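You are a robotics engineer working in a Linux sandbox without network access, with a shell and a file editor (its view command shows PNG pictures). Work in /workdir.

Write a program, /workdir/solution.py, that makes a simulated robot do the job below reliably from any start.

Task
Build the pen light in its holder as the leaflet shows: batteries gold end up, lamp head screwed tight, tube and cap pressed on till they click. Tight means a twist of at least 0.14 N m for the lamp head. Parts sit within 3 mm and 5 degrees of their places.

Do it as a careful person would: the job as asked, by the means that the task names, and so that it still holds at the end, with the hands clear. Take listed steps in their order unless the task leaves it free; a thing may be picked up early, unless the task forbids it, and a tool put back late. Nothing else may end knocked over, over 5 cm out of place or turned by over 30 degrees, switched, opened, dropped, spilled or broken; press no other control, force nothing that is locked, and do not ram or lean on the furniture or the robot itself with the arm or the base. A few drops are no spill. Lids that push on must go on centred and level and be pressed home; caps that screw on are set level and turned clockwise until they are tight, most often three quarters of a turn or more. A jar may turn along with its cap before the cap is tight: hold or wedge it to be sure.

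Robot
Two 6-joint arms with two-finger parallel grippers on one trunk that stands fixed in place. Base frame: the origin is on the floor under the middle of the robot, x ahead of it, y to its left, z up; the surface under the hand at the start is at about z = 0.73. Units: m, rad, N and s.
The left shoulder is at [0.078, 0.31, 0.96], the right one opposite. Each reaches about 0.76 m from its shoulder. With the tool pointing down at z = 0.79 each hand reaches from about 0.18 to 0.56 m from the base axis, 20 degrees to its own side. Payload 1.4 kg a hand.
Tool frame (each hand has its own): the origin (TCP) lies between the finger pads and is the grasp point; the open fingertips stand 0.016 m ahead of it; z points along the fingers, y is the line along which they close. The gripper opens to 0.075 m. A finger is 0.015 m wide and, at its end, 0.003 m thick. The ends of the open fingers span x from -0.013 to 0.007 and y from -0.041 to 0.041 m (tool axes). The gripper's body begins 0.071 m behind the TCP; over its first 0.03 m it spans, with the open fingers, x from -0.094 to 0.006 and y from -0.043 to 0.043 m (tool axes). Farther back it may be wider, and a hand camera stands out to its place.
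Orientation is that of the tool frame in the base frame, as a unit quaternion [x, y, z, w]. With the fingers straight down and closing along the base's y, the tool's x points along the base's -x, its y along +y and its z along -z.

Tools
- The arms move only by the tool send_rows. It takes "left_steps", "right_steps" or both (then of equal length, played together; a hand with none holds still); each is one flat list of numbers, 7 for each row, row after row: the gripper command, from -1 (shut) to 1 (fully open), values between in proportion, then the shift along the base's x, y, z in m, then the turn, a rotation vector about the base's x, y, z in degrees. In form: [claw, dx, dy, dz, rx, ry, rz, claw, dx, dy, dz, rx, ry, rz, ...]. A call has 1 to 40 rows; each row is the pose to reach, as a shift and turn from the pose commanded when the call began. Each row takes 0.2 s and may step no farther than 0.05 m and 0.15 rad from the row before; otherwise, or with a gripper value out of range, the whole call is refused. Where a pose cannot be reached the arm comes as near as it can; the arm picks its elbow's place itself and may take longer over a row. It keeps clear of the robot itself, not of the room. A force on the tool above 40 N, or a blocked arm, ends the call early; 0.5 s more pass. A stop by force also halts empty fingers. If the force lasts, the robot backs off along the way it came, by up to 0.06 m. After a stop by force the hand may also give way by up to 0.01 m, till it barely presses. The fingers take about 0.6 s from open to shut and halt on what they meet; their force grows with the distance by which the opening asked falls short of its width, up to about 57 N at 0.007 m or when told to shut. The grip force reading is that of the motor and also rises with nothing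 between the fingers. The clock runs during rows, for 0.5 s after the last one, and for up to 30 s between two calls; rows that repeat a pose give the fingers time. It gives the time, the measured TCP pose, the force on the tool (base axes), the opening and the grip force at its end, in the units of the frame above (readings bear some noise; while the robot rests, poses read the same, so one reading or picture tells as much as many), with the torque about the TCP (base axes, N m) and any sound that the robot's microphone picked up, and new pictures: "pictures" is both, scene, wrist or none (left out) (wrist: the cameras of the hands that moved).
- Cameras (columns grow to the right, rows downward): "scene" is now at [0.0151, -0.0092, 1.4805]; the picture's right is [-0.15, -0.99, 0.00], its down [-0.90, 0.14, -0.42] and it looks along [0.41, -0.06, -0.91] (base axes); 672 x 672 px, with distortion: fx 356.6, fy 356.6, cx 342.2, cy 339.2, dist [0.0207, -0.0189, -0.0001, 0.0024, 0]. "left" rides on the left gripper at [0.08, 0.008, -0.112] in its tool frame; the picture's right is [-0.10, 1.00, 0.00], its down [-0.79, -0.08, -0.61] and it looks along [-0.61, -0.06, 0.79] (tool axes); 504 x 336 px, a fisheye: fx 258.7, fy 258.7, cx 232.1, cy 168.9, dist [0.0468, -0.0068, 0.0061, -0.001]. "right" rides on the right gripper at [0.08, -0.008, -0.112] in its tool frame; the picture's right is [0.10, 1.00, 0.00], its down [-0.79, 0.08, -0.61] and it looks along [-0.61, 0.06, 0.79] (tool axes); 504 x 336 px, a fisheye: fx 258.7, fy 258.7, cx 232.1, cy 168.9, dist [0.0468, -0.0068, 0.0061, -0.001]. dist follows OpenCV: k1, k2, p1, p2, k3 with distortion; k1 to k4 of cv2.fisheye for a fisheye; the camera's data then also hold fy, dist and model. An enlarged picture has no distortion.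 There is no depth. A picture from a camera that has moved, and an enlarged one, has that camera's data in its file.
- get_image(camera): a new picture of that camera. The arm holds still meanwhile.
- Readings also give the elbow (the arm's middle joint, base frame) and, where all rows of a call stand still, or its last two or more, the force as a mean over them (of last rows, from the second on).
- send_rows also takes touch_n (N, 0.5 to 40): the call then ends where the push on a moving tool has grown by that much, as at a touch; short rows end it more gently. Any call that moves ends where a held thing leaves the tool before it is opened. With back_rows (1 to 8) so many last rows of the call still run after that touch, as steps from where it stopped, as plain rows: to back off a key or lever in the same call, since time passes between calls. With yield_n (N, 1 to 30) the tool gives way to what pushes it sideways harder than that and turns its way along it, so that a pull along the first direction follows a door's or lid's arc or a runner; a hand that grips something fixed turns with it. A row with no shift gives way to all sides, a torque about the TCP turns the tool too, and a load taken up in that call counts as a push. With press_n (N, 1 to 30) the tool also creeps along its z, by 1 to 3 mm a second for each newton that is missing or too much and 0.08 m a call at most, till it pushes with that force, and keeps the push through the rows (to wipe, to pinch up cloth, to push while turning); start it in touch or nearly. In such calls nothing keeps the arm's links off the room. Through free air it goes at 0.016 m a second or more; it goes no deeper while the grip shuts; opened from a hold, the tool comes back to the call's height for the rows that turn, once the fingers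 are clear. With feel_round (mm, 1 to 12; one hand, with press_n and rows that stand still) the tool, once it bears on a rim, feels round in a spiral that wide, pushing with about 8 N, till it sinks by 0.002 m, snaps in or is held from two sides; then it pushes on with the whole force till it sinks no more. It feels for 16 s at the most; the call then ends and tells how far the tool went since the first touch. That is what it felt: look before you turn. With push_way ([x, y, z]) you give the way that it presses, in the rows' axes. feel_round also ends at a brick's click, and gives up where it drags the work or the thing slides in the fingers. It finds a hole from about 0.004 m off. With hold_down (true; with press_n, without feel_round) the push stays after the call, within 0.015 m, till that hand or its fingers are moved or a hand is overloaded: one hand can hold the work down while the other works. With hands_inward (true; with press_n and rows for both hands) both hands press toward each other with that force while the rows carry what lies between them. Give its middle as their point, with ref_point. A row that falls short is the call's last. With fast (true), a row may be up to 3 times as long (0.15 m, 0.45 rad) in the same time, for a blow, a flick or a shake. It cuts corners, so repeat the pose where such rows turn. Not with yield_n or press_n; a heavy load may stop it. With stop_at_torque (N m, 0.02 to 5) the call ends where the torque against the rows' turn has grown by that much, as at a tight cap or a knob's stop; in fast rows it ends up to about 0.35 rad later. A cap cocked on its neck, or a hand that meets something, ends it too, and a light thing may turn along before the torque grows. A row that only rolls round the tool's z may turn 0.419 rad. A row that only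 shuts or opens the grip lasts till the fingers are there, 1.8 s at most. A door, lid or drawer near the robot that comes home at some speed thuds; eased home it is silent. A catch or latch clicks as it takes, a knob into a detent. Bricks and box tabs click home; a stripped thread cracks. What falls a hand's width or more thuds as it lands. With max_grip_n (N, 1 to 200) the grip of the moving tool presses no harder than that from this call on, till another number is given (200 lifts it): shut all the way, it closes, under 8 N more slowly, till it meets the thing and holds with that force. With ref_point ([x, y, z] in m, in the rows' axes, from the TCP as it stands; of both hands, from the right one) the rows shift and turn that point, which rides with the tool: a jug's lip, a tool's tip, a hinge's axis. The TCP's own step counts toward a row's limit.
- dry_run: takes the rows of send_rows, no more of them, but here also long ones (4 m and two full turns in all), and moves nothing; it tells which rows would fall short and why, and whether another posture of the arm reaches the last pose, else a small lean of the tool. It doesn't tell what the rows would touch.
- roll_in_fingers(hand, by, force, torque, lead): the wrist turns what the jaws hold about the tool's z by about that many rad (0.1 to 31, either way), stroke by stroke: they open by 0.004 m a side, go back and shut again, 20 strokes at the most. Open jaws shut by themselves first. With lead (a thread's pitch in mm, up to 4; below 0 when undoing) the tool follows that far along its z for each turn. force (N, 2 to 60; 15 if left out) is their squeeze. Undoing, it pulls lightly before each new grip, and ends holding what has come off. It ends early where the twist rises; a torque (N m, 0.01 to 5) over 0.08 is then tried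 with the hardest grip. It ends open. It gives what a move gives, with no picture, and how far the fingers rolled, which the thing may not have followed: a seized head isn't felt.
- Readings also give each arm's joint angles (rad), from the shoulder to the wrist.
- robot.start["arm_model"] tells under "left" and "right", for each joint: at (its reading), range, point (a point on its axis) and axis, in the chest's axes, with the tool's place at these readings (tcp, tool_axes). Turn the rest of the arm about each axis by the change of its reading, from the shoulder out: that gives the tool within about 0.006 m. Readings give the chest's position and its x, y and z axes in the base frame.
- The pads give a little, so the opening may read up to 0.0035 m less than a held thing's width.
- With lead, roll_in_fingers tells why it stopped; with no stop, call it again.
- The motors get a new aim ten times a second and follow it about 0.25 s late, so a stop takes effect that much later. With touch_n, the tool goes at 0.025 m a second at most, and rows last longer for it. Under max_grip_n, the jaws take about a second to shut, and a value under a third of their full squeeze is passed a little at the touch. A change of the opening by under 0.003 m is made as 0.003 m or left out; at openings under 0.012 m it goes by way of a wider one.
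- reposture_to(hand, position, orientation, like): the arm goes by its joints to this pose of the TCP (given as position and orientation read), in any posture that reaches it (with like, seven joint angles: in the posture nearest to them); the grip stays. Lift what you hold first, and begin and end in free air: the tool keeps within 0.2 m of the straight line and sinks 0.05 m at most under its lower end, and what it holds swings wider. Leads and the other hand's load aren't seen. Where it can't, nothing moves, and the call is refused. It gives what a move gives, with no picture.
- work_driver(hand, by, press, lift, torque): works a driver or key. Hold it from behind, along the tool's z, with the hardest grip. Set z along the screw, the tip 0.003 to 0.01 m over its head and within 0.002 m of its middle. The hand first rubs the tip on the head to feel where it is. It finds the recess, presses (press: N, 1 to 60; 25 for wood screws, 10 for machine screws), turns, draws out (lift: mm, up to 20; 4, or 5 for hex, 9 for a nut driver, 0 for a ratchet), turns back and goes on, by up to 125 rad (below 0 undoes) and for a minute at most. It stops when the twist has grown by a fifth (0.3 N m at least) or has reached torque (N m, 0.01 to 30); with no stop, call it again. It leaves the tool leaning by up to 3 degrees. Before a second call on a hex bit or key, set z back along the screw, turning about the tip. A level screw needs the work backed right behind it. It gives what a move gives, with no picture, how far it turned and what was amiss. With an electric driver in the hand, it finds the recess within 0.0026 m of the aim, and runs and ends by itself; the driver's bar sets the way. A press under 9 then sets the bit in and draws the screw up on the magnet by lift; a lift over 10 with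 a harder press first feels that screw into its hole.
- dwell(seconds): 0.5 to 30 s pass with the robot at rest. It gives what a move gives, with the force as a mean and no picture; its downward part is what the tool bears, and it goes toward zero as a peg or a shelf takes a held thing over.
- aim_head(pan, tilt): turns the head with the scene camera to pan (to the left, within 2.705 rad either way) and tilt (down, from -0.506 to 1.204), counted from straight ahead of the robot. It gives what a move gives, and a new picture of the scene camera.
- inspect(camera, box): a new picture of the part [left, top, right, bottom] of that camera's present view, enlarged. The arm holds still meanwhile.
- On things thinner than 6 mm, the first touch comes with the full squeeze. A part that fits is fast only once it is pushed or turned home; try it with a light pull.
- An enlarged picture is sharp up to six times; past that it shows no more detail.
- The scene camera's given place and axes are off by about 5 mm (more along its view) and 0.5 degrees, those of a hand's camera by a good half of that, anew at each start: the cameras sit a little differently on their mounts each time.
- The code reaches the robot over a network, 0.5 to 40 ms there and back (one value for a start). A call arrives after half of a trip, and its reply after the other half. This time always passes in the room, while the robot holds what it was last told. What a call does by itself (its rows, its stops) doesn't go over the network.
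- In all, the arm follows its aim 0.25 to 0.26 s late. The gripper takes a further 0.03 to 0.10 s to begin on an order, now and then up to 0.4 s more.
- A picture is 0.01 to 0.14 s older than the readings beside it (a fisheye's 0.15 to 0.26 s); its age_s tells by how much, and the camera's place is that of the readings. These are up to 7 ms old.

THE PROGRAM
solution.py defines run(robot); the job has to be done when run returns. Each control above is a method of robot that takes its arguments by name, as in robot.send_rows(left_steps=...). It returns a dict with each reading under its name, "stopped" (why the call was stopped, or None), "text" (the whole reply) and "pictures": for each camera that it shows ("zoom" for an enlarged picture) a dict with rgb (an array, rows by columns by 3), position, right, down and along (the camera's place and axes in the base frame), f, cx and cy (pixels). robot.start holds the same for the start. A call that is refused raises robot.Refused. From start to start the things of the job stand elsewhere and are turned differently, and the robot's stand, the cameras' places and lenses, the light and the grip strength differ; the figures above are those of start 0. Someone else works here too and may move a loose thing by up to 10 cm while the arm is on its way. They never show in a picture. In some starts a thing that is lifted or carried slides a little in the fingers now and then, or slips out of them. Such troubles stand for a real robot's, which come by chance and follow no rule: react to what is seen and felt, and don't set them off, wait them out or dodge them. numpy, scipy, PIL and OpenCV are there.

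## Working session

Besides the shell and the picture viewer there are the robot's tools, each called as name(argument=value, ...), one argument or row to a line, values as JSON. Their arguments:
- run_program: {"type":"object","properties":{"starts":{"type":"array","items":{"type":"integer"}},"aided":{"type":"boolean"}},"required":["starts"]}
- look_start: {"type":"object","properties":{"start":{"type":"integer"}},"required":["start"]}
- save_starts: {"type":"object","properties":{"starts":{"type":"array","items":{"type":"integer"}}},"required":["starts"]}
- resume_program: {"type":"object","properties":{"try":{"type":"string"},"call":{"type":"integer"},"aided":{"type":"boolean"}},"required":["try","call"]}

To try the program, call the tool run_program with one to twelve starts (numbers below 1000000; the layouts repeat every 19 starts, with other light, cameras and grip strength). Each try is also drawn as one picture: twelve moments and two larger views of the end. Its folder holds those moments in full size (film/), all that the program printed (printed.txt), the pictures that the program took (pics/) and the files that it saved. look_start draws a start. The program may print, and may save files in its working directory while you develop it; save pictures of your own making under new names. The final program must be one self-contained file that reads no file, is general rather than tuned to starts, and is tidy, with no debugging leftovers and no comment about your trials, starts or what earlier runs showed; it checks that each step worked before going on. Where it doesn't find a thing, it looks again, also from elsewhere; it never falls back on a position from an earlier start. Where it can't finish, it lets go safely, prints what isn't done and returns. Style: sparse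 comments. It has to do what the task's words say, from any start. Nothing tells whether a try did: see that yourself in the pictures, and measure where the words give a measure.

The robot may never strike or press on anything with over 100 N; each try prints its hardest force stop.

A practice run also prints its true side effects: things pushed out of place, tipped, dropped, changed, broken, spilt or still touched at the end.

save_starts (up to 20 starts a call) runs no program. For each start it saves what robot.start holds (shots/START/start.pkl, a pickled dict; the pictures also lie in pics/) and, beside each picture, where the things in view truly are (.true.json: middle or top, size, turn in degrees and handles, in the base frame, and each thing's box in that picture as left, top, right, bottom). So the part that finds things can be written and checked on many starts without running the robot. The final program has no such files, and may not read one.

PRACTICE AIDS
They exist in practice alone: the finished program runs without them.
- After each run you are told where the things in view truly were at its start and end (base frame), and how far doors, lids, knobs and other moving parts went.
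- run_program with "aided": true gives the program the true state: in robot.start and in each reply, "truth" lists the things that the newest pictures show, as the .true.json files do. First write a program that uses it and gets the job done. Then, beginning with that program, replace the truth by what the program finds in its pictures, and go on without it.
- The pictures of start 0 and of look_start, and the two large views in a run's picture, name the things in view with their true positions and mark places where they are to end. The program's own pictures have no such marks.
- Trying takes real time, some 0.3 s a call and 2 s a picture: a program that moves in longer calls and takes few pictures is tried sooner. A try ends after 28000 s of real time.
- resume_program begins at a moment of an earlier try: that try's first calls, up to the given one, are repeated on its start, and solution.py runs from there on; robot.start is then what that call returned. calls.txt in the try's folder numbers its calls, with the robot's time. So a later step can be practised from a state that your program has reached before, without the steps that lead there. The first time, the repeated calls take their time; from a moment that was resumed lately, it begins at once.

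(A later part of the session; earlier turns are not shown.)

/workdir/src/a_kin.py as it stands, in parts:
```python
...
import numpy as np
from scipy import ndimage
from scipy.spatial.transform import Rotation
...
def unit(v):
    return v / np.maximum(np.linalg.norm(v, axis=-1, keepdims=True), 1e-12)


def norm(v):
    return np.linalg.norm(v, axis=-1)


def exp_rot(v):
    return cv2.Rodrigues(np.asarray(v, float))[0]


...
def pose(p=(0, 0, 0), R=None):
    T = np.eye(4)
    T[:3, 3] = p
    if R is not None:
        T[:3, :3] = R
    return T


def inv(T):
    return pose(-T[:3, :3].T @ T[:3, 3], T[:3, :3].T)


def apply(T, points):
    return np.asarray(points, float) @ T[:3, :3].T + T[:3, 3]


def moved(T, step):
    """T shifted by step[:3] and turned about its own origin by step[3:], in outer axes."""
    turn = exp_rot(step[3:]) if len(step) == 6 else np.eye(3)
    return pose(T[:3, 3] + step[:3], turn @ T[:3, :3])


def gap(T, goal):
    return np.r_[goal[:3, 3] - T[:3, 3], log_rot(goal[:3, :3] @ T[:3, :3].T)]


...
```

View /workdir/tmp/a.png

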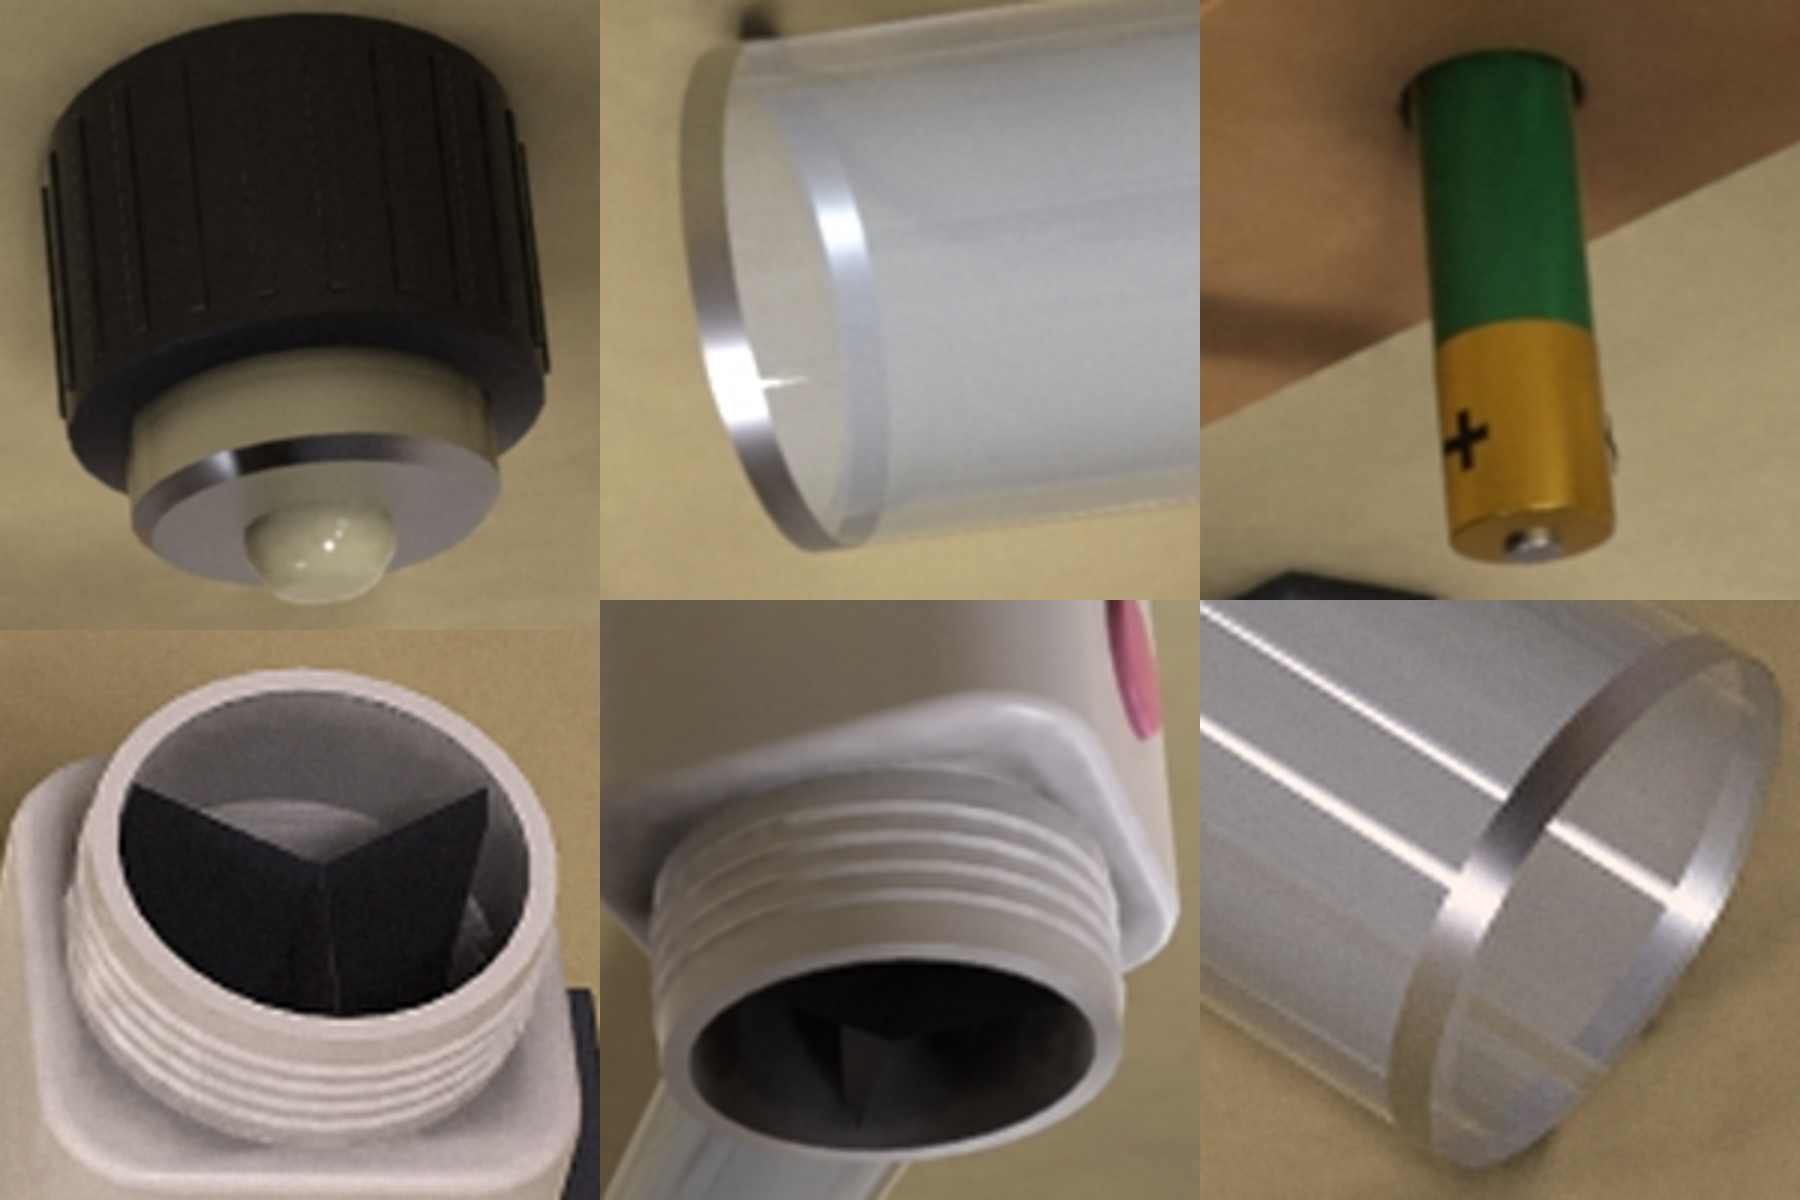

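```bash
cd /workdir; sed -i 's/^from scipy import ndimage$/from scipy import ndimage\nfrom scipy.spatial import ConvexHull/' src/a_kin.py; cat > src/b_shape.py <<'EOF'


# ---------------------------------------------------------------- shapes

# How the colour changes on crossing an edge inward; ANY takes every change.
NONE, ANY, LIGHT, DARK, RED, GREEN, GOLD, GLASS = range(8)
CUES = np.array([[0, 0, 0], [0, 0, 0], [0.3, 0.4, 0.3], [-0.3, -0.4, -0.3], [1, -1.1, 0],
                 [-1, 1.05, 0], [0.7, 0, -1], [-0.9, 0, 1.3]], np.float32)


def ring(radius, z, half_side=0.0, count=48):
    angle = (np.arange(count) + 0.5) * 2 * np.pi / count
    way = np.c_[np.cos(angle), np.sin(angle)]
    return np.c_[way * radius + np.sign(way) * half_side, np.full(count, z)]


def rect(x0, x1, y0, y1, z):
    return np.array([[x1, y1, z], [x0, y1, z], [x0, y0, z], [x1, y0, z]], float)


class Shape:
    """Sampled edges and convex pieces of a rigid thing. Measures are given in mm."""

    def __init__(self):
        self.edges = np.zeros((0, 7, 3))  # point, tangent, two normals, two inward ways, three cues
        self.hulls = []
        self.corners = np.zeros((0, 3))

    def solid(self, points):
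        points = np.reshape(points, (-1, 3)) / 1000.0
        self.hulls.append(np.unique(ConvexHull(points).equations.round(6), axis=0))
        self.corners = np.r_[self.corners, points]
        return self

    def loft(self, rings, cues, creases=None, spacing=0.002):
        """A skin over the rings: a silhouette cue for each band, and cues for rings seen face on."""
        rings = np.array(rings) / 1000.0
        after = np.roll(rings, -1, 1)
        middle = (rings[:-1] + rings[1:] + after[:-1] + after[1:]) / 4
        normal = unit(np.cross(after[1:] - rings[:-1], rings[1:] - after[:-1]))
        rows = [self.edges]

        def add(a, b, one, two, crease):
            if not (cues[one[0]] or cues[two[0]] or crease) or norm(b - a) < 1e-6:
                return
            count, tangent = max(1, round(norm(b - a) / spacing)), unit(b - a)
            ways = [unit(np.cross(tangent, np.cross(middle[f] - a, tangent))) for f in (one, two)]
            row = np.array([[a, tangent, normal[one], normal[two], *ways,
                             (cues[one[0]], cues[two[0]], crease)]] * count)
            row[:, 0] += np.outer((np.arange(count) + 0.5) / count, b - a)
            rows.append(row)

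        for k, j in np.ndindex(middle.shape[:2]):
            if rings[k + 1, j, 2] != rings[k, j, 2]:
                add(rings[k, j], rings[k + 1, j], (k, j), (k, j - 1), NONE)
            if k and (j % 2 or norm(after[k, j] - rings[k, j]) > spacing / 2):
                add(rings[k, j], after[k, j], (k - 1, j), (k, j), (creases or {}).get(k, NONE))
        self.edges = np.concatenate(rows)
        return self

    def lathe(self, profile, cues, creases=None):
        return self.loft([ring(r, z) for r, z in profile], cues, creases)

    def drum(self, radius, low, high):
        return self.solid([ring(radius, low, count=24), ring(radius, high, count=24)])

    def box(self, x0, x1, y0, y1, low, high, cue):
        x, y = (x0 + x1) / 2, (y0 + y1) / 2
        walls = [rect(x0, x1, y0, y1, low), rect(x0, x1, y0, y1, high)]
        rings = [rect(x, x, y, y, low), *walls, rect(x, x, y, y, high)]
        return self.loft(rings, [cue] * 3, spacing=0.003).solid(walls)

    def outline(self, eye):
        """Points, tangents, inward ways and cues of the edges that face the eye."""
        e = self.edges
        ray = eye - e[:, 0]
        one, two = (ray * e[:, 2]).sum(1) > 0, (ray * e[:, 3]).sum(1) > 0
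        cue = np.select([one & two, one, two], [e[:, 6, 2], e[:, 6, 0], e[:, 6, 1]], NONE).astype(int)
        inward = np.where(one[:, None], e[:, 4], e[:, 5])
        inward = np.where((one & two)[:, None], inward, -unit(e[:, 2] + e[:, 3]))
        keep = cue != NONE
        return e[keep, 0], e[keep, 1], inward[keep], cue[keep]

    def hides(self, eye, points, margin):
        hidden = np.zeros(len(points), bool)
        for planes in self.hulls:
            start = planes[:, :3] @ eye + planes[:, 3] - margin
            slope = (points - eye) @ planes[:, :3].T + 1e-12
            at = -start / slope
            enter = np.where(slope < 0, at, 0).max(1, initial=0)
            hidden |= enter < np.where(slope > 0, at, 1).min(1, initial=1)
        return hidden


class Body:
    """A shape, or a bare frame, posed in its parent or else in the base frame."""

    def __init__(self, shape, T, parent=None):
        self.shape, self.T, self.parent = shape, T, parent

    @property
    def world(self):
        return self.parent.world @ self.T if self.parent else self.T

    def lineage(self):
        return [self] + (self.parent.lineage() if self.parent else [])

    def attach(self, parent):
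        self.T, self.parent = inv(parent.world) @ self.world if parent else self.world, parent
EOF
cat > src/d_vision.py <<'EOF'


# ---------------------------------------------------------------- fitting shapes to pictures

def spread(shift_mm, turn_deg):
    """The covariance of a pose from its standard deviations."""
    return np.diag(np.r_[np.ones(3) * shift_mm / 1000, np.radians(np.ones(3) * turn_deg)] ** 2 + 1e-12)


class View:
    """An enlarged, undistorted picture and the camera frame that it was taken from."""

    def __init__(self, picture, camera, gain):
        self.camera, self.f = camera, picture["f"]
        self.centre = np.array([picture["cx"], picture["cy"]])
        self.rgb = cv2.GaussianBlur((picture["rgb"] * gain).astype(np.float32), (0, 0), 0.9)
        self.size = len(self.rgb)
        self.responses = {}
        self.slopes = None

    def project(self, points):
        local = apply(inv(self.camera.world), points)
        return self.centre + self.f * local[..., :2] / np.maximum(local[..., 2:], 1e-3)

    def on_level(self, pixels, z):
        T = self.camera.world
        flat = (np.asarray(pixels, float) - self.centre) / self.f
        ray = flat @ T[:3, :2].T + T[:3, 2]
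        return T[:3, 3] + ray * (z - T[2, 3]) / ray[..., 2:]

    def sample(self, image, pixels):
        return cv2.remap(image, pixels.astype(np.float32), None, cv2.INTER_LINEAR,
                         borderMode=cv2.BORDER_REPLICATE)

    def response(self, cue, sector):
        """At half size: how well each place shows an edge with this cue and inward direction."""
        if self.slopes is None:
            small = self.rgb[::2, ::2]
            level = cv2.blur(small.mean(2), (7, 7))[..., None] + 30
            self.slopes = [cv2.Sobel(small, -1, 1 - i, i) / 8 / level for i in (0, 1)]
        if (cue, sector) not in self.responses:
            cos, sin = float(np.cos(sector * np.pi / 12)), float(np.sin(sector * np.pi / 12))
            gx, gy = self.slopes
            across, along = gx * cos + gy * sin, gy * cos - gx * sin
            if cue == ANY:
                strength = 0.6 * (norm(across) - 1.5 * norm(along))
            else:
                strength = across @ CUES[cue] - 1.5 * np.abs(along @ CUES[cue])
            strength = np.maximum(strength - 0.005, 0)
            strength = cv2.dilate(strength / (strength + 0.02), np.ones((2, 2)))
            self.responses[cue, sector] = cv2.blur(strength, (2, 2), anchor=(0, 0))
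        return self.responses[cue, sector]


class Outline:
    """The edges of a body that one view should show."""

    def __init__(self, view, body, others, border=3):
        self.view, self.body = view, body
        eye, T = view.camera.world[:3, 3], body.world
        local, tangent, inward, cue = body.shape.outline(apply(inv(T), eye))
        points = apply(T, local)
        pixels = view.project(points)
        keep = ((pixels > border) & (pixels < view.size - 1 - border)).all(1)
        keep &= ~body.shape.hides(apply(inv(T), eye), local, -0.0005)
        self.facing = keep.sum()
        for other in others:
            if other is not body and keep.any():
                back = inv(other.world)
                keep[keep] = ~other.shape.hides(apply(back, eye), apply(back, points[keep]), 0.0008)
        self.local, self.pixels, self.cue = local[keep], pixels[keep], cue[keep]
        ahead, inside = (view.project(apply(T, self.local + 1e-4 * way[keep])) - self.pixels
                         for way in (tangent, inward))
        self.normal = unit(ahead)[:, ::-1] * [1, -1]
        self.normal *= np.sign((self.normal * inside).sum(1))[:, None]

    def __len__(self):
        return len(self.cue)

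    def offsets(self, reach):
        """For each point, how many pixels inward its edge is seen, and how clearly (0 to 1)."""
        steps = np.arange(-int(2 * reach) - 3, int(2 * reach) + 4)
        line = self.pixels[:, None] + steps[:, None] * self.normal[:, None]
        beside = (self.normal[:, ::-1] * [1.5, -1.5])[:, None]
        colour = sum(self.view.sample(self.view.rgb, line + k * beside) for k in (-1, 0, 1)) / 3
        slope = (colour[:, 2:] - colour[:, :-2]) / 2 / (colour.mean((1, 2), keepdims=True) + 30)
        edge = np.where((self.cue == ANY)[:, None], 0.6 * norm(slope), (slope * CUES[self.cue][:, None]).sum(2))
        before, here, after = edge[:, :-2], edge[:, 1:-1], edge[:, 2:]
        place = steps[2:-2] + 0.5 * (after - before) / np.maximum(2 * here - before - after, 1e-6)
        clear = np.maximum(here - 0.006, 0) * ((here > before) & (here >= after))
        clear = clear / (clear + 0.015)
        best = np.arange(len(self)), (clear * np.exp(-0.5 * (place / reach) ** 2)).argmax(1)
        return np.clip(place[best], -50, 50), clear[best]

    def support(self, within=1.5):
        """The share of the outline that the picture confirms."""
        if len(self) < 8:
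            return 0.0
        offset, clear = self.offsets(within)
        return float(((np.abs(offset) < within) & (clear > 0.15)).mean())

    def rows(self, directions, free):
        """How each point moves along its direction in the picture as the free bodies move."""
        camera = self.view.camera
        points = apply(self.body.world, self.local)
        local = apply(inv(camera.world), points)
        pull = np.c_[directions, -(directions * local[:, :2]).sum(1) / local[:, 2]] * self.view.f / local[:, 2:]
        pull = pull @ camera.world[:3, :3].T
        blocks = []
        for body in free:
            sign = (body in self.body.lineage()) - (body in camera.lineage())
            axes = body.parent.world[:3, :3] if body.parent else np.eye(3)
            blocks += [sign * pull @ axes, sign * np.cross(points - body.world[:3, 3], pull) @ axes]
        return np.hstack(blocks)


class Fit:
    """Moves the free bodies, within their covariances, till outlines lie on the edges in the views."""

    def __init__(self, free, occluders):
        self.free, self.occluders = list(free), occluders
        self.start = [body.T for body in free]
        self.prior = np.zeros((6 * len(free), 6 * len(free)))
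        for i, cov in enumerate(free.values()):
            self.prior[6 * i:6 * i + 6, 6 * i:6 * i + 6] = np.linalg.inv(cov)
        self.information = self.prior
        self.pins = []

    def step(self, rows, errors, weights):
        rows, errors, weights = np.concatenate(rows), np.concatenate(errors), np.concatenate(weights)
        away = np.concatenate([gap(T, body.T) for T, body in zip(self.start, self.free)])
        self.information = self.prior + rows.T @ (rows * weights[:, None])
        change = np.linalg.solve(self.information, rows.T @ (weights * errors) - self.prior @ away)
        for body, part in zip(self.free, change.reshape(-1, 6)):
            body.T = moved(body.T, part)

    def covariance(self, body):
        at = 6 * self.free.index(body)
        return np.linalg.inv(self.information)[at:at + 6, at:at + 6]

    def search(self, view, bodies, reach, turn=0.0, grow=0.0):
        """Slides, turns and scales the outlines over the picture as one, and pins them where they match best."""
        lines = [line for line in (Outline(view, body, self.occluders) for body in bodies) if len(line)]
        if sum(map(len, lines)) < 12:
            return
        pixels, normal, cue = (np.concatenate([getattr(line, key) for line in lines])
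                               for key in ("pixels", "normal", "cue"))
        pick = np.linspace(0, len(cue) - 1, min(len(cue), 160)).astype(int)
        middle = pixels.mean(0)
        distance = norm(apply(lines[0].body.world, lines[0].local.mean(0)) - view.camera.world[:3, 3])
        half = int(min(reach * view.f / distance / 2, 110)) + 2
        fine = 4.0 / max(np.percentile(norm(pixels - middle), 85), 40)
        shifts = np.mgrid[-half:half + 1, -half:half + 1]
        far = 0.05 * (shifts ** 2).sum(0) / half ** 2
        size, best = (view.size + 1) // 2, (-1,)
        for angle in fine * np.arange(-round(turn / fine), round(turn / fine) + 1):
            sectors = np.round((np.arctan2(normal[pick, 1], normal[pick, 0]) + angle) * 12 / np.pi).astype(int) % 24
            maps = [view.response(c, s) for c, s in zip(cue[pick], sectors)]
            for scale in fine * np.arange(-round(grow / fine), round(grow / fine) + 1):
                warp = (1 + scale) * exp_rot([0, 0, angle])[:2, :2]
                corners = np.round(((pixels[pick] - middle) @ warp.T + middle) / 2).astype(int) - half
                total = np.zeros(far.shape, np.float32)
                for (x, y), response in zip(corners.tolist(), maps):
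                    x0, y0, x1, y1 = max(x, 0), max(y, 0), min(x + len(far), size), min(y + len(far), size)
                    if x1 > x0 and y1 > y0:
                        total[y0 - y:y1 - y, x0 - x:x1 - x] += response[y0:y1, x0:x1]
                total = total / len(pick) - far - 0.5 * (angle ** 2 + scale ** 2)
                row, column = np.unravel_index(total.argmax(), total.shape)
                if total[row, column] > best[0]:
                    best = total[row, column], warp, 2.0 * np.array([column - half, row - half])
        self.pins += [(line, (line.pixels - middle) @ best[1].T + middle + best[2]) for line in lines]
        for _ in range(3):
            rows, errors = [], []
            for line, goal in self.pins:
                miss = goal - line.view.project(apply(line.body.world, line.local))
                for axis in (0, 1):
                    rows.append(line.rows(np.tile(np.eye(2)[axis], (len(line), 1)), self.free))
                    errors.append(miss[:, axis])
            self.step(rows, errors, [np.full(len(e), 0.01) for e in errors])

    def refine(self, views, bodies, reaches=(6, 5, 4, 3, 2.5, 2, 1.5, 1.5, 1.5)):
        for reach in reaches:
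            rows, errors, weights = [], [], []
            for line in (Outline(view, body, self.occluders) for view in views for body in bodies):
                if len(line):
                    offset, clear = line.offsets(reach)
                    rows.append(line.rows(line.normal, self.free))
                    errors.append(offset)
                    weights.append(0.5 * clear / (1 + (offset / reach) ** 2) ** 2 / reach)
            if rows:
                self.step(rows, errors, weights)
EOF
cat > src/c_parts.py <<'EOF'


def make_shapes(d):
    S = {}
    S['holder'] = (Shape().box(-d['hw'], d['hw'], -d['hw'], d['hw'], 0, d['hh'], DARK)
                   .box(-d['tw'], d['tw'], -d['tl'], d['tl'], 0, d['th'], DARK))
    c = d['gw'] - d['gr']
    body = [ring(d['gr'], -87, c, 24), ring(d['gr'], d['gs'] - 1.5, c, 24), ring(d['gr'] - 1.5, d['gs'], c, 24)]
    S['grip'] = (Shape().loft(body + [ring(0, d['gs'], 0, 24)], [ANY] * 3).solid(body)
                 .lathe([(d['nt'], d['gs']), (d['nt'], -4), (d['nr'], -3), (d['nr'], 0), (d['ni'], 0), (0, 0)],
                        [ANY, NONE, ANY, ANY, NONE], {4: LIGHT}).drum(d['nr'], -14, 0))
    r = d['br']
    S['battery'] = (Shape().lathe([(0, 0), (r, 0), (r, d['bg']), (r, d['bh']), (0, d['bh'])],
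                                  [GREEN, GREEN, GOLD, GOLD], {2: GREEN}).drum(r, 0, 44))
    S['block'] = Shape().box(-d['kl'], d['kl'], -d['kw'], d['kw'], 0, d['kh'], ANY)
    r, s = d['lr'], d['sr']
    S['head'] = (Shape().lathe([(0, 0), (r, 0), (r, 2), (d['lq'], 2.5), (d['lq'], d['lh'] - 2.5), (r, d['lh'] - 2), (r, d['lh']), (s, d['lh']), (s, d['sh'] - 1.5),
                                (s - 1.5, d['sh']), (0, d['sh'])],
                               [DARK] * 7 + [NONE, ANY, ANY], {7: DARK}).drum(r, 0, d['lh']).drum(s, 0, d['sh']).drum(5.5, 0, 36))
    r = d['ur']
    S['tube'] = (Shape().lathe([(0, 0), (r, 0), (r, d['ub']), (r, 112 - d['ub']), (r, 112), (0, 112)],
                               [ANY, ANY, GLASS, ANY, ANY], {1: ANY, 2: ANY, 3: ANY, 4: ANY})
                 .lathe([(d['ui'], 8), (d['ui'], 104)], [GLASS]))
    S['tube'].corners = Shape().drum(r, 0, 112).corners
    r = d['nlr']
    S['liner'] = Shape().lathe([(0, 0), (r, 0), (r, d['nlh']), (d['nli'], d['nlh']), (0, d['nlh'])], [RED] * 3 + [NONE], {3: LIGHT}).drum(r, 0, 100)
    r = d['cr']
    S['cap'] = Shape().lathe([(0, 0), (r, 0), (r, d['cs']), (d['ct'], d['ch']), (0, d['ch'])], [RED] * 4).solid(
        [ring(r, 0, count=24), ring(r, d['cs'], count=24), ring(d['ct'], d['ch'], count=24)])
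    rings = [rect(-88, d['x0'], d['i0'], d['o0'], d['z0']), rect(d['b1'], d['x1'], d['i1'], d['o1'], -42), rect(d['b2'], d['x2'], d['i2'], d['o2'], -25),
             rect(d['b3'], d['x3'], d['i3'], d['o3'], d['z3']), rect(d['b4'], d['x4'], 0, d['o4'], 3), rect(d['b5'], d['x5'], 0, d['o5'], 16)]
    for name, flip in (('finger+', 1), ('finger-', -1)):
        rs = [(q * [1, flip, 1])[::flip] for q in rings]
        S[name] = Shape().loft(rs + [np.tile(rs[-1].mean(0), (4, 1))], [DARK] * 6, spacing=0.0015)
        for a, b in zip(rs, rs[1:]):
            S[name].solid([a, b])
    return S


DIMS = dict(hw=32, hh=38, tw=12, tl=55, th=4, gw=18.5, gr=6, gs=-13, nt=15.4, nr=15, ni=13.4, br=5.2, bg=29, bh=43.3,
            kl=65, kw=22, kh=18, lr=18.5, lq=18.9, lh=22, sr=14, sh=31, ur=17, ub=3, ui=15, nlr=14, nli=12.8, nlh=100, cr=20, cs=16, ct=17, ch=18.5,
            x0=6, x1=6, x2=6, x3=6, x4=6, x5=6, i0=2, i1=1.3, i2=.7, i3=0, o0=22, o1=17, o2=12, o3=6.5, o4=4.5, o5=2, z0=-57, z3=-8, b1=-52, b2=-32, b3=-18, b4=-9, b5=-3)
EOF
cat > dev/vis.py <<'EOF'
import json
from PIL import Image
def load_pic(f):
    p=json.load(open(f[:-4]+'.json')); p={k:(np.array(v) if isinstance(v,list) else v) for k,v in p.items()}
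    p['rgb']=np.array(Image.open(f).convert('RGB')); return p
def cam_T(p):
    u,_,v=np.linalg.svd(np.stack([p['right'],p['down'],p['along']],1)); return pose(p['position'],u@v)
def overlay(view,bodies,occ,s=2,crop=True,size=600):
    im=cv2.resize(np.clip(view.rgb,0,255).astype(np.uint8),None,fx=s,fy=s,interpolation=cv2.INTER_CUBIC); allp=[]
    for b in bodies:
        o=Outline(view,b,occ)
        if not len(o): continue
        off,cl=o.offsets(1.5); allp.append(o.pixels)
        for u,f,c in zip(o.pixels,off,cl):
            cv2.circle(im,tuple(np.round(((u+.5)*s-.5)*8).astype(int)),10,(0,255,0) if abs(f)<1.5 and c>.15 else (255,0,0),-1,cv2.LINE_AA,3)
    if crop and allp:
        a=np.concatenate(allp)*s; c=(a.min(0)+a.max(0))/2; h=min((a.max(0)-a.min(0)).max()/2+25*s,len(im)/2); c=np.clip(c,h,len(im)-h)
        im=im[int(c[1]-h):int(c[1]+h),int(c[0]-h):int(c[0]+h)]
    return cv2.resize(im,(size,size),interpolation=cv2.INTER_AREA)
def sheet(ims,f,cols=3):
    while len(ims)%cols: ims=ims+[ims[0]*0]
    Image.fromarray(np.vstack([np.hstack(ims[i:i+cols]) for i in range(0,len(ims),cols)])).save(f)
EOF
cat > dev/dims.py <<'EOF'
for f in ['src/a_kin.py','src/b_shape.py','src/c_parts.py','src/d_vision.py','dev/vis.py']: exec(open(f).read())
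import time
np.set_printoptions(precision=2,suppress=True,linewidth=200)
S=make_shapes(DIMS)
Rz=lambda a: exp_rot([0,0,np.radians(a)])
def tube(c,yaw):
    R=Rz(yaw)@exp_rot([0,np.pi/2,0]); return pose(np.array(c)-R[:,2]*.056,R)
W={'holder':[pose([.535,-.15,.73])],'grip':[pose([.535,-.15,.821])],'block':[pose([.443,-.014,.73],Rz(-97))],
 'battery':[pose([.443,-.014,.73],Rz(-97))@pose([x,0,.005]) for x in(-.04,0,.04)],'head':[pose([.513,.167,.73])],'liner':[pose([.33,-.195,.73])],'cap':[pose([.674,-.224,.73])],'tube':[tube([.607,.007,.747],52)]}
CASES=[('011','021','holder grip'),('011','025','holder grip'),('011','031','holder grip'),('003','008','block battery'),('007','032','block battery'),('003','009','head'),('007','038','head'),('003','010','tube'),('007','044','tube'),('003','011','cap'),('011','037','cap'),('007','026','liner'),('011','043','liner')]
def setup():
  out=[]
  for run,n,names in CASES:
    p=load_pic(f'runs/{run}_start0/pics/{n}_zoom.png'); cam=Body(None,cam_T(p)); v=View(p,cam,np.ones(3))
    bs=[];
    for k in names.split():
        for T in W[k]: b=Body(S[k],T); b.name=k; bs.append(b)
    scene=v.size==672
    free={cam:spread(5,.6) if scene else spread(10,4)}
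    for b in bs[1:]: free[b]=spread([.7,.7,.05],[1,1,1])
    t=time.time(); F=Fit(free,bs); T0=cam.T
    F.search(v,bs,.025,0 if scene else .1,0 if scene else .1); t1=time.time(); F.refine([v],bs)
    print(n,names,[round(Outline(v,b,bs).support(),2) for b in bs],gap(T0,cam.T)*[1e3,1e3,1e3,57.3,57.3,57.3],round(t1-t,2),round(time.time()-t1,2))
    out.append((v,bs,F))
  return out
if __name__=='__main__':
    out=setup()
    sheet([overlay(v,bs,bs,size=450) for v,bs,F in out[:12]],'tmp/a.png',4)
EOF
python3 dev/dims.py
```

```text
021 holder grip [0.2, 0.7] [-3.39 -3.13  2.06  0.16  0.21  0.63] 0.07 0.02
025 holder grip [0.2, 0.85] [  6.06 -18.65   2.7   -0.63   6.49   3.66] 0.07 0.02
031 holder grip [0.25, 0.42] [-2.84 -0.34  0.19 -4.44  3.54 -0.54] 0.09 0.02
008 block battery [0.78, 0.79, 0.79, 0.77] [ 1.    0.67 -1.27  0.02  0.43  0.31] 0.05 0.03
032 block battery [0.95, 0.75, 0.74, 0.6] [ 2.42  3.25 -2.45  0.2  -1.23 -1.75] 0.09 0.03
009 head [0.42] [-0.53 -0.08 -0.86  0.18  0.32  0.02] 0.06 0.01
038 head [0.83] [ 2.01 -2.52 -9.47 -0.79 -3.15 -0.16] 0.05 0.01
010 tube [0.85] [ 2.13  2.9  -2.45  0.11  0.4   0.07] 0.08 0.02
044 tube [0.76] [-2.92 -1.93 -0.16  1.54 -1.18  0.23] 0.13 0.02
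011 cap [1.0] [-2.94  2.2   2.27  0.2   0.27  0.21] 0.02 0.01
037 cap [1.0] [-8.98 -7.7   7.09  0.46  9.   -1.18] 0.02 0.01
026 liner [0.95] [ 2.96  0.18 -4.74 -0.05  0.22  0.14] 0.04 0.01
043 liner [0.89] [ 0.06 -8.27 -2.35  1.04  7.65 -0.67] 0.04 0.01
```

View /workdir/tmp/a.png

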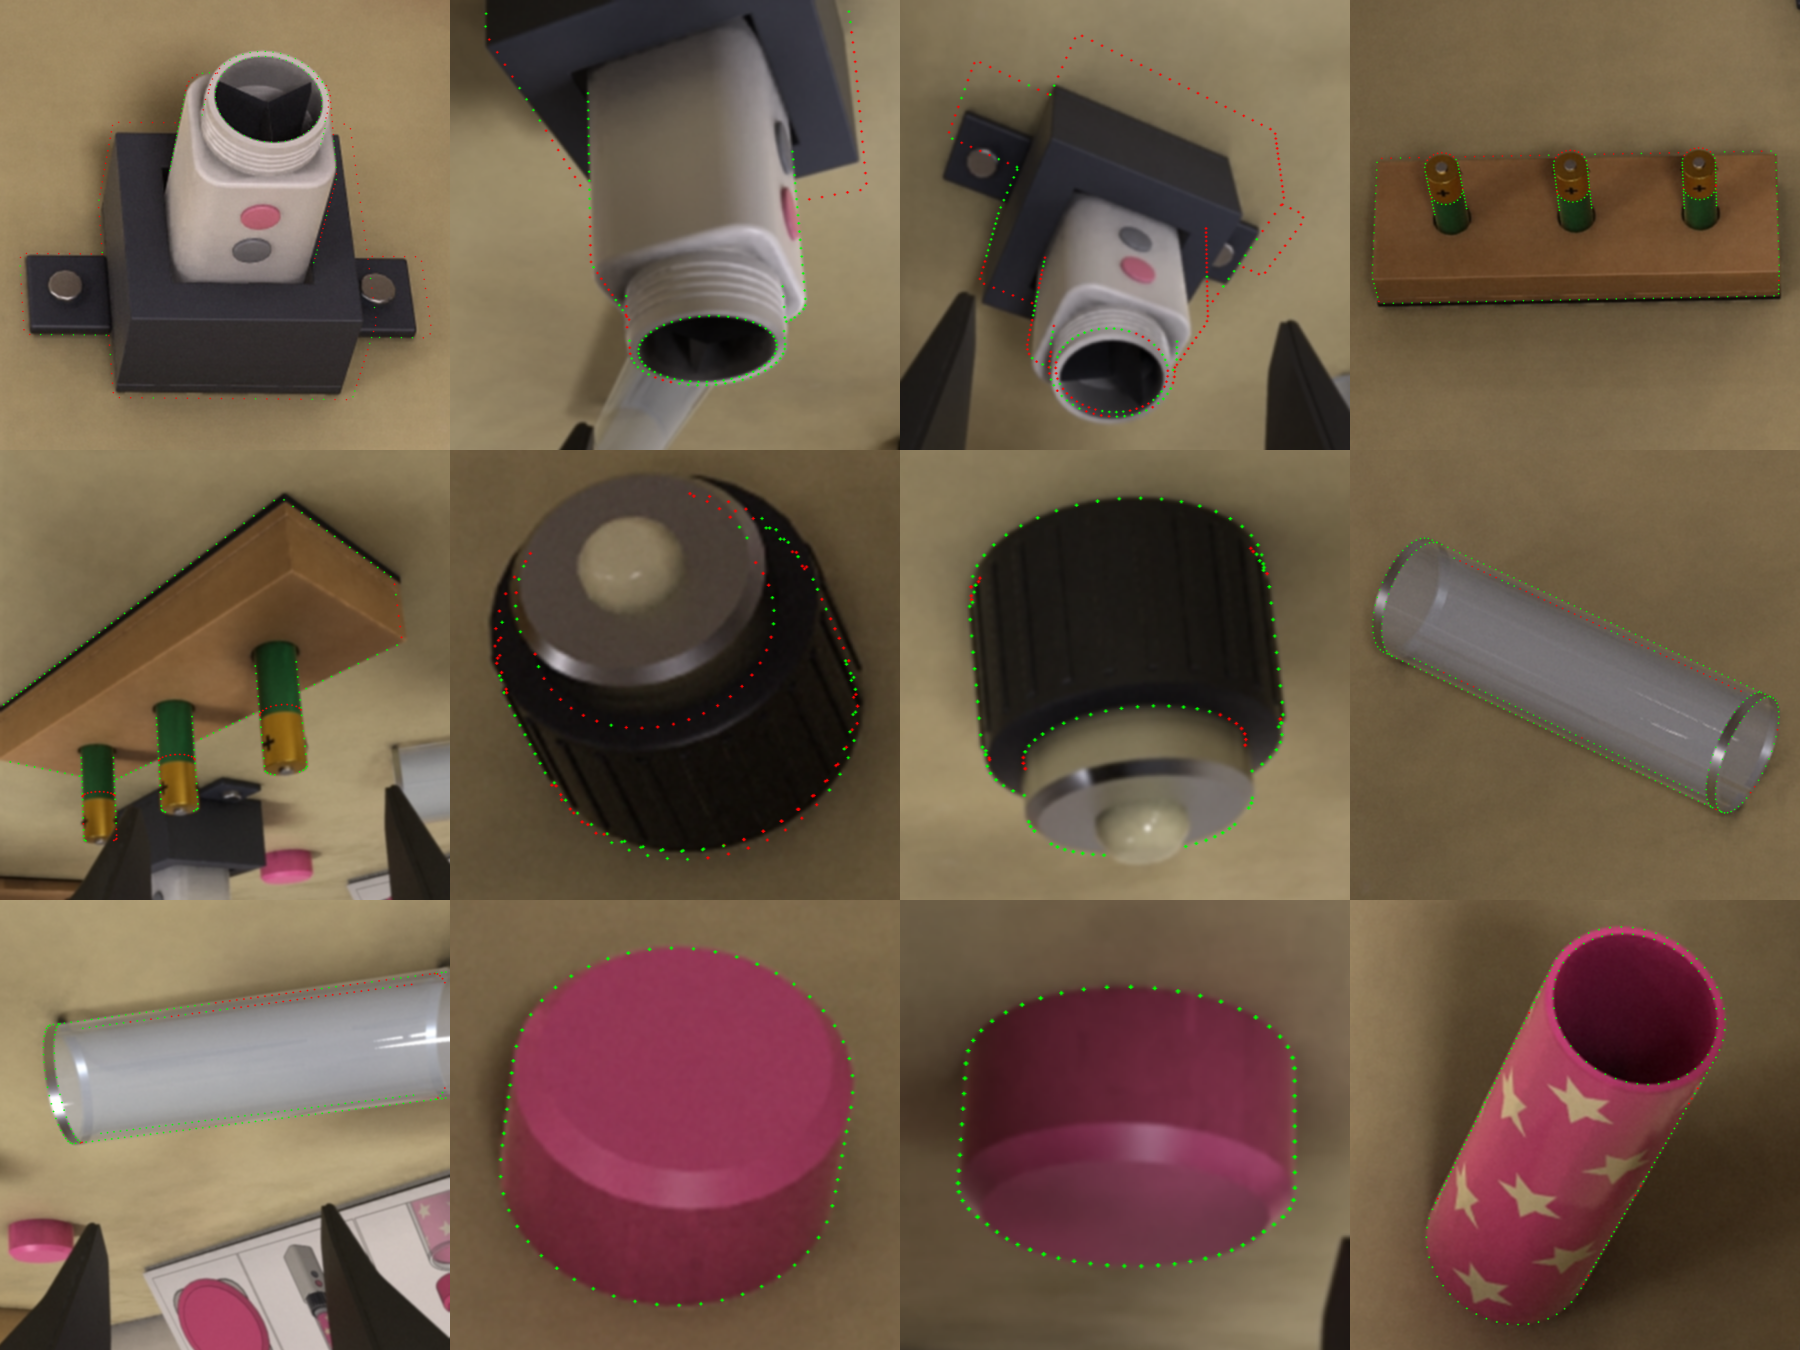

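```bash
cd /workdir; cat > dev/bundle.py <<'EOF'
def bundle(out,D,keys,make,reaches=(8,6,5,4,3,3,2,2,1.5,1.5,1.5),sig=1.5):
    D0=dict(D)
    for reach in reaches:
        S=make(D); dS={k:make({**D,k:D[k]+1e-3}) for k in keys}
        n=len(keys); H=np.eye(n)/sig**2; g=np.array([D0[k]-D[k] for k in keys])/sig**2; keep=[]
        for vs,bs,F in out:
            vs=vs if isinstance(vs,list) else [vs]
            for b in bs: b.shape=S[b.name]
            A=[];B=[];E=[];Wt=[]
            for v in vs:
              for b in bs:
                o=Outline(v,b,F.occluders)
                if not len(o): continue
                from scipy.spatial import cKDTree
                idx=cKDTree(b.shape.edges[:,0]).query(o.local)[1]
                Bk=np.zeros((len(o),n))
                for i,k in enumerate(keys):
                    e=dS[k][b.name].edges
                    if len(e)!=len(b.shape.edges): continue
                    Bk[:,i]=((v.project(apply(b.world,e[idx,0]))-o.pixels)*o.normal).sum(1)/1e-3
                off,cl=o.offsets(reach); A.append(o.rows(o.normal,F.free));B.append(Bk);E.append(off);Wt.append(.5*cl/(1+(off/reach)**2)**2/reach)
            A,B,E,Wt=map(np.concatenate,(A,B,E,Wt))
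            away=np.concatenate([gap(T,b.T) for T,b in zip(F.start,F.free)])
            Ai=np.linalg.inv(F.prior+A.T@(A*Wt[:,None])); AB=A.T@(B*Wt[:,None]); ga=A.T@(Wt*E)-F.prior@away
            H+=B.T@(B*Wt[:,None])-AB.T@Ai@AB; g+=B.T@(Wt*E)-AB.T@Ai@ga; keep.append((F,Ai,AB,ga))
        x=np.linalg.solve(H,g)
        for k,d in zip(keys,x): D[k]+=d
        for F,Ai,AB,ga in keep:
            for b,p in zip(F.free,(Ai@(ga-AB@x)).reshape(-1,6)): b.T=moved(b.T,p)
    sd=np.sqrt(np.diag(np.linalg.inv(H)))
    print(', '.join(f'{k}={D[k]:.2f}(±{s:.2f})' for k,s in zip(keys,sd)))
    S=make(D)
    for vs,bs,F in out:
        for b in bs: b.shape=S[b.name]
EOF
python3 - <<'EOF'
s=open('src/b_shape.py').read()
a=s.index('    def loft('); b=s.index('    def lathe(')
s=s[:a]+'''    def loft(self, rings, cues, creases=None, spacing=0.002):
        """A skin over the rings: a silhouette cue for each band, and cues for rings seen face on."""
        rings = np.array(rings) / 1000.0
        after = np.roll(rings, -1, 1)
        middle = (rings[:-1] + rings[1:] + after[:-1] + after[1:]) / 4
        normal = unit(np.cross(after[1:] - rings[:-1], rings[1:] - after[:-1]))
        rows = [self.edges]

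        def add(a, b, middles, normals, marks):
            tangent = unit(b - a)
            ways = [unit(np.cross(tangent, np.cross(m - a, tangent))) for m in middles]
            counts = np.maximum(np.round(norm(b - a) / spacing), 1).astype(int) * any(marks)
            share = np.concatenate([(np.arange(n) + 0.5) / max(n, 1) for n in counts])
            row = np.repeat(np.stack([a, tangent, *normals, *ways, a * 0 + marks], 1), counts, 0)
            row[:, 0] += share[:, None] * np.repeat(b - a, counts, 0)
            rows.append(row)

        for k, cue in enumerate(cues):
            if rings[k + 1, 0, 2] != rings[k, 0, 2]:
                add(rings[k], rings[k + 1], (middle[k], np.roll(middle[k], 1, 0)),
                    (normal[k], np.roll(normal[k], 1, 0)), (cue, cue, NONE))
            if k:
                add(rings[k], after[k], middle[k - 1:k + 1], normal[k - 1:k + 1],
                    (cues[k - 1], cue, (creases or {}).get(k, NONE)))
        self.edges = np.concatenate(rows)
        return self

'''+s[b:]
open('src/b_shape.py','w').write(s)
EOF
sed -i 's/hw=32, hh=38, tw=12, tl=55/hw=29.5, hh=36, tw=11, tl=52/; s/bg=29/bg=30/; s/lr=18.5, lq=18.9, lh=22, sr=14, sh=31/lr=18.5, lq=18.9, lh=23, sr=14.5, sh=32/' src/c_parts.py
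cat > dev/dims2.py <<'EOF'
__name__='x'; exec(open('dev/dims.py').read()); exec(open('dev/bundle.py').read())
CASES+=[('003','007','holder grip'),('007','020','cap'),('003','013','liner')]
out=setup()
bundle(out,DIMS,'hw hh tw tl th gw gr gs nt nr ni br bg bh kw kh lr lq lh sr sh ur ub ui nlr nli cr cs ct ch'.split(),make_shapes)
for v,bs,F in out: print([(b.name,round(Outline(v,b,bs).support(),2)) for b in bs],gap(F.start[0],v.camera.T)*[1e3,1e3,1e3,57.3,57.3,57.3])
sheet([overlay(v,bs,bs,size=450) for v,bs,F in [out[i] for i in (0,1,2,4,5,6,7,8)]],'tmp/a.png',4)
EOF
time python3 dev/dims2.py | tail -17
```

```text
hw=30.01(±0.11), hh=35.92(±0.30), tw=11.69(±0.15), tl=52.05(±0.19), th=3.80(±0.37), gw=18.01(±0.13), gr=7.53(±0.50), gs=-11.72(±0.26), nt=15.55(±0.12), nr=15.30(±0.09), ni=13.48(±0.07), br=5.14(±0.04), bg=31.05(±0.54), bh=43.59(±0.58), kw=22.04(±0.19), kh=18.04(±0.57), lr=18.96(±0.12), lq=19.64(±0.12), lh=23.26(±0.23), sr=14.47(±0.14), sh=31.80(±0.29), ur=16.92(±0.06), ub=2.98(±0.10), ui=14.86(±0.08), nlr=14.11(±0.06), nli=12.83(±0.07), cr=19.83(±0.09), cs=16.09(±0.23), ct=16.94(±0.54), ch=19.33(±0.59)
[('holder', 0.9), ('grip', 0.96)] [-0.05 -0.09 -1.96 -0.13  0.24  0.51]
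[('holder', 1.0), ('grip', 0.95)] [ -4.62 -15.95   1.08   0.62   7.82  -1.11]
[('holder', 0.23), ('grip', 0.5)] [ -2.43   3.64 -16.75  -6.47  -0.1    1.78]
[('block', 0.97), ('battery', 0.92), ('battery', 0.91), ('battery', 0.92)] [-0.57  0.62 -3.02 -0.    0.21  0.35]
[('block', 0.95), ('battery', 0.9), ('battery', 0.91), ('battery', 0.76)] [ 2.08  3.21 -2.11  0.27 -1.23 -1.68]
[('head', 0.61)] [-1.82  0.27 -1.11  0.11  0.29  0.12]
[('head', 0.82)] [-1.02  0.2  -4.15 -0.32 -2.33 -0.09]
[('tube', 0.88)] [ 1.92  1.24 -4.24  0.19  0.33  0.13]
[('tube', 0.92)] [ 3.99  0.76 -1.28  0.98 -0.49 -1.92]
[('cap', 1.0)] [-0.32  1.43 -1.25  0.17  0.25  0.22]
[('cap', 1.0)] [-11.27  -6.38   1.86   0.98   7.11  -1.78]
[('liner', 0.95)] [ 0.76  1.46 -1.99 -0.08  0.16  0.15]
[('liner', 0.9)] [-0.38 -9.08 -1.65  0.93  7.68 -0.75]
[('holder', 0.93), ('grip', 0.98)] [-1.11  0.36 -2.19 -0.01  0.26  0.48]
[('cap', 1.0)] [-0.27  1.13 -0.91  0.12  0.17  0.16]
[('liner', 0.93)] [-1.58  2.23 -1.13  0.04  0.13  0.1 ]
real	0m10.961s
user	0m10.765s
sys	0m0.404s
```

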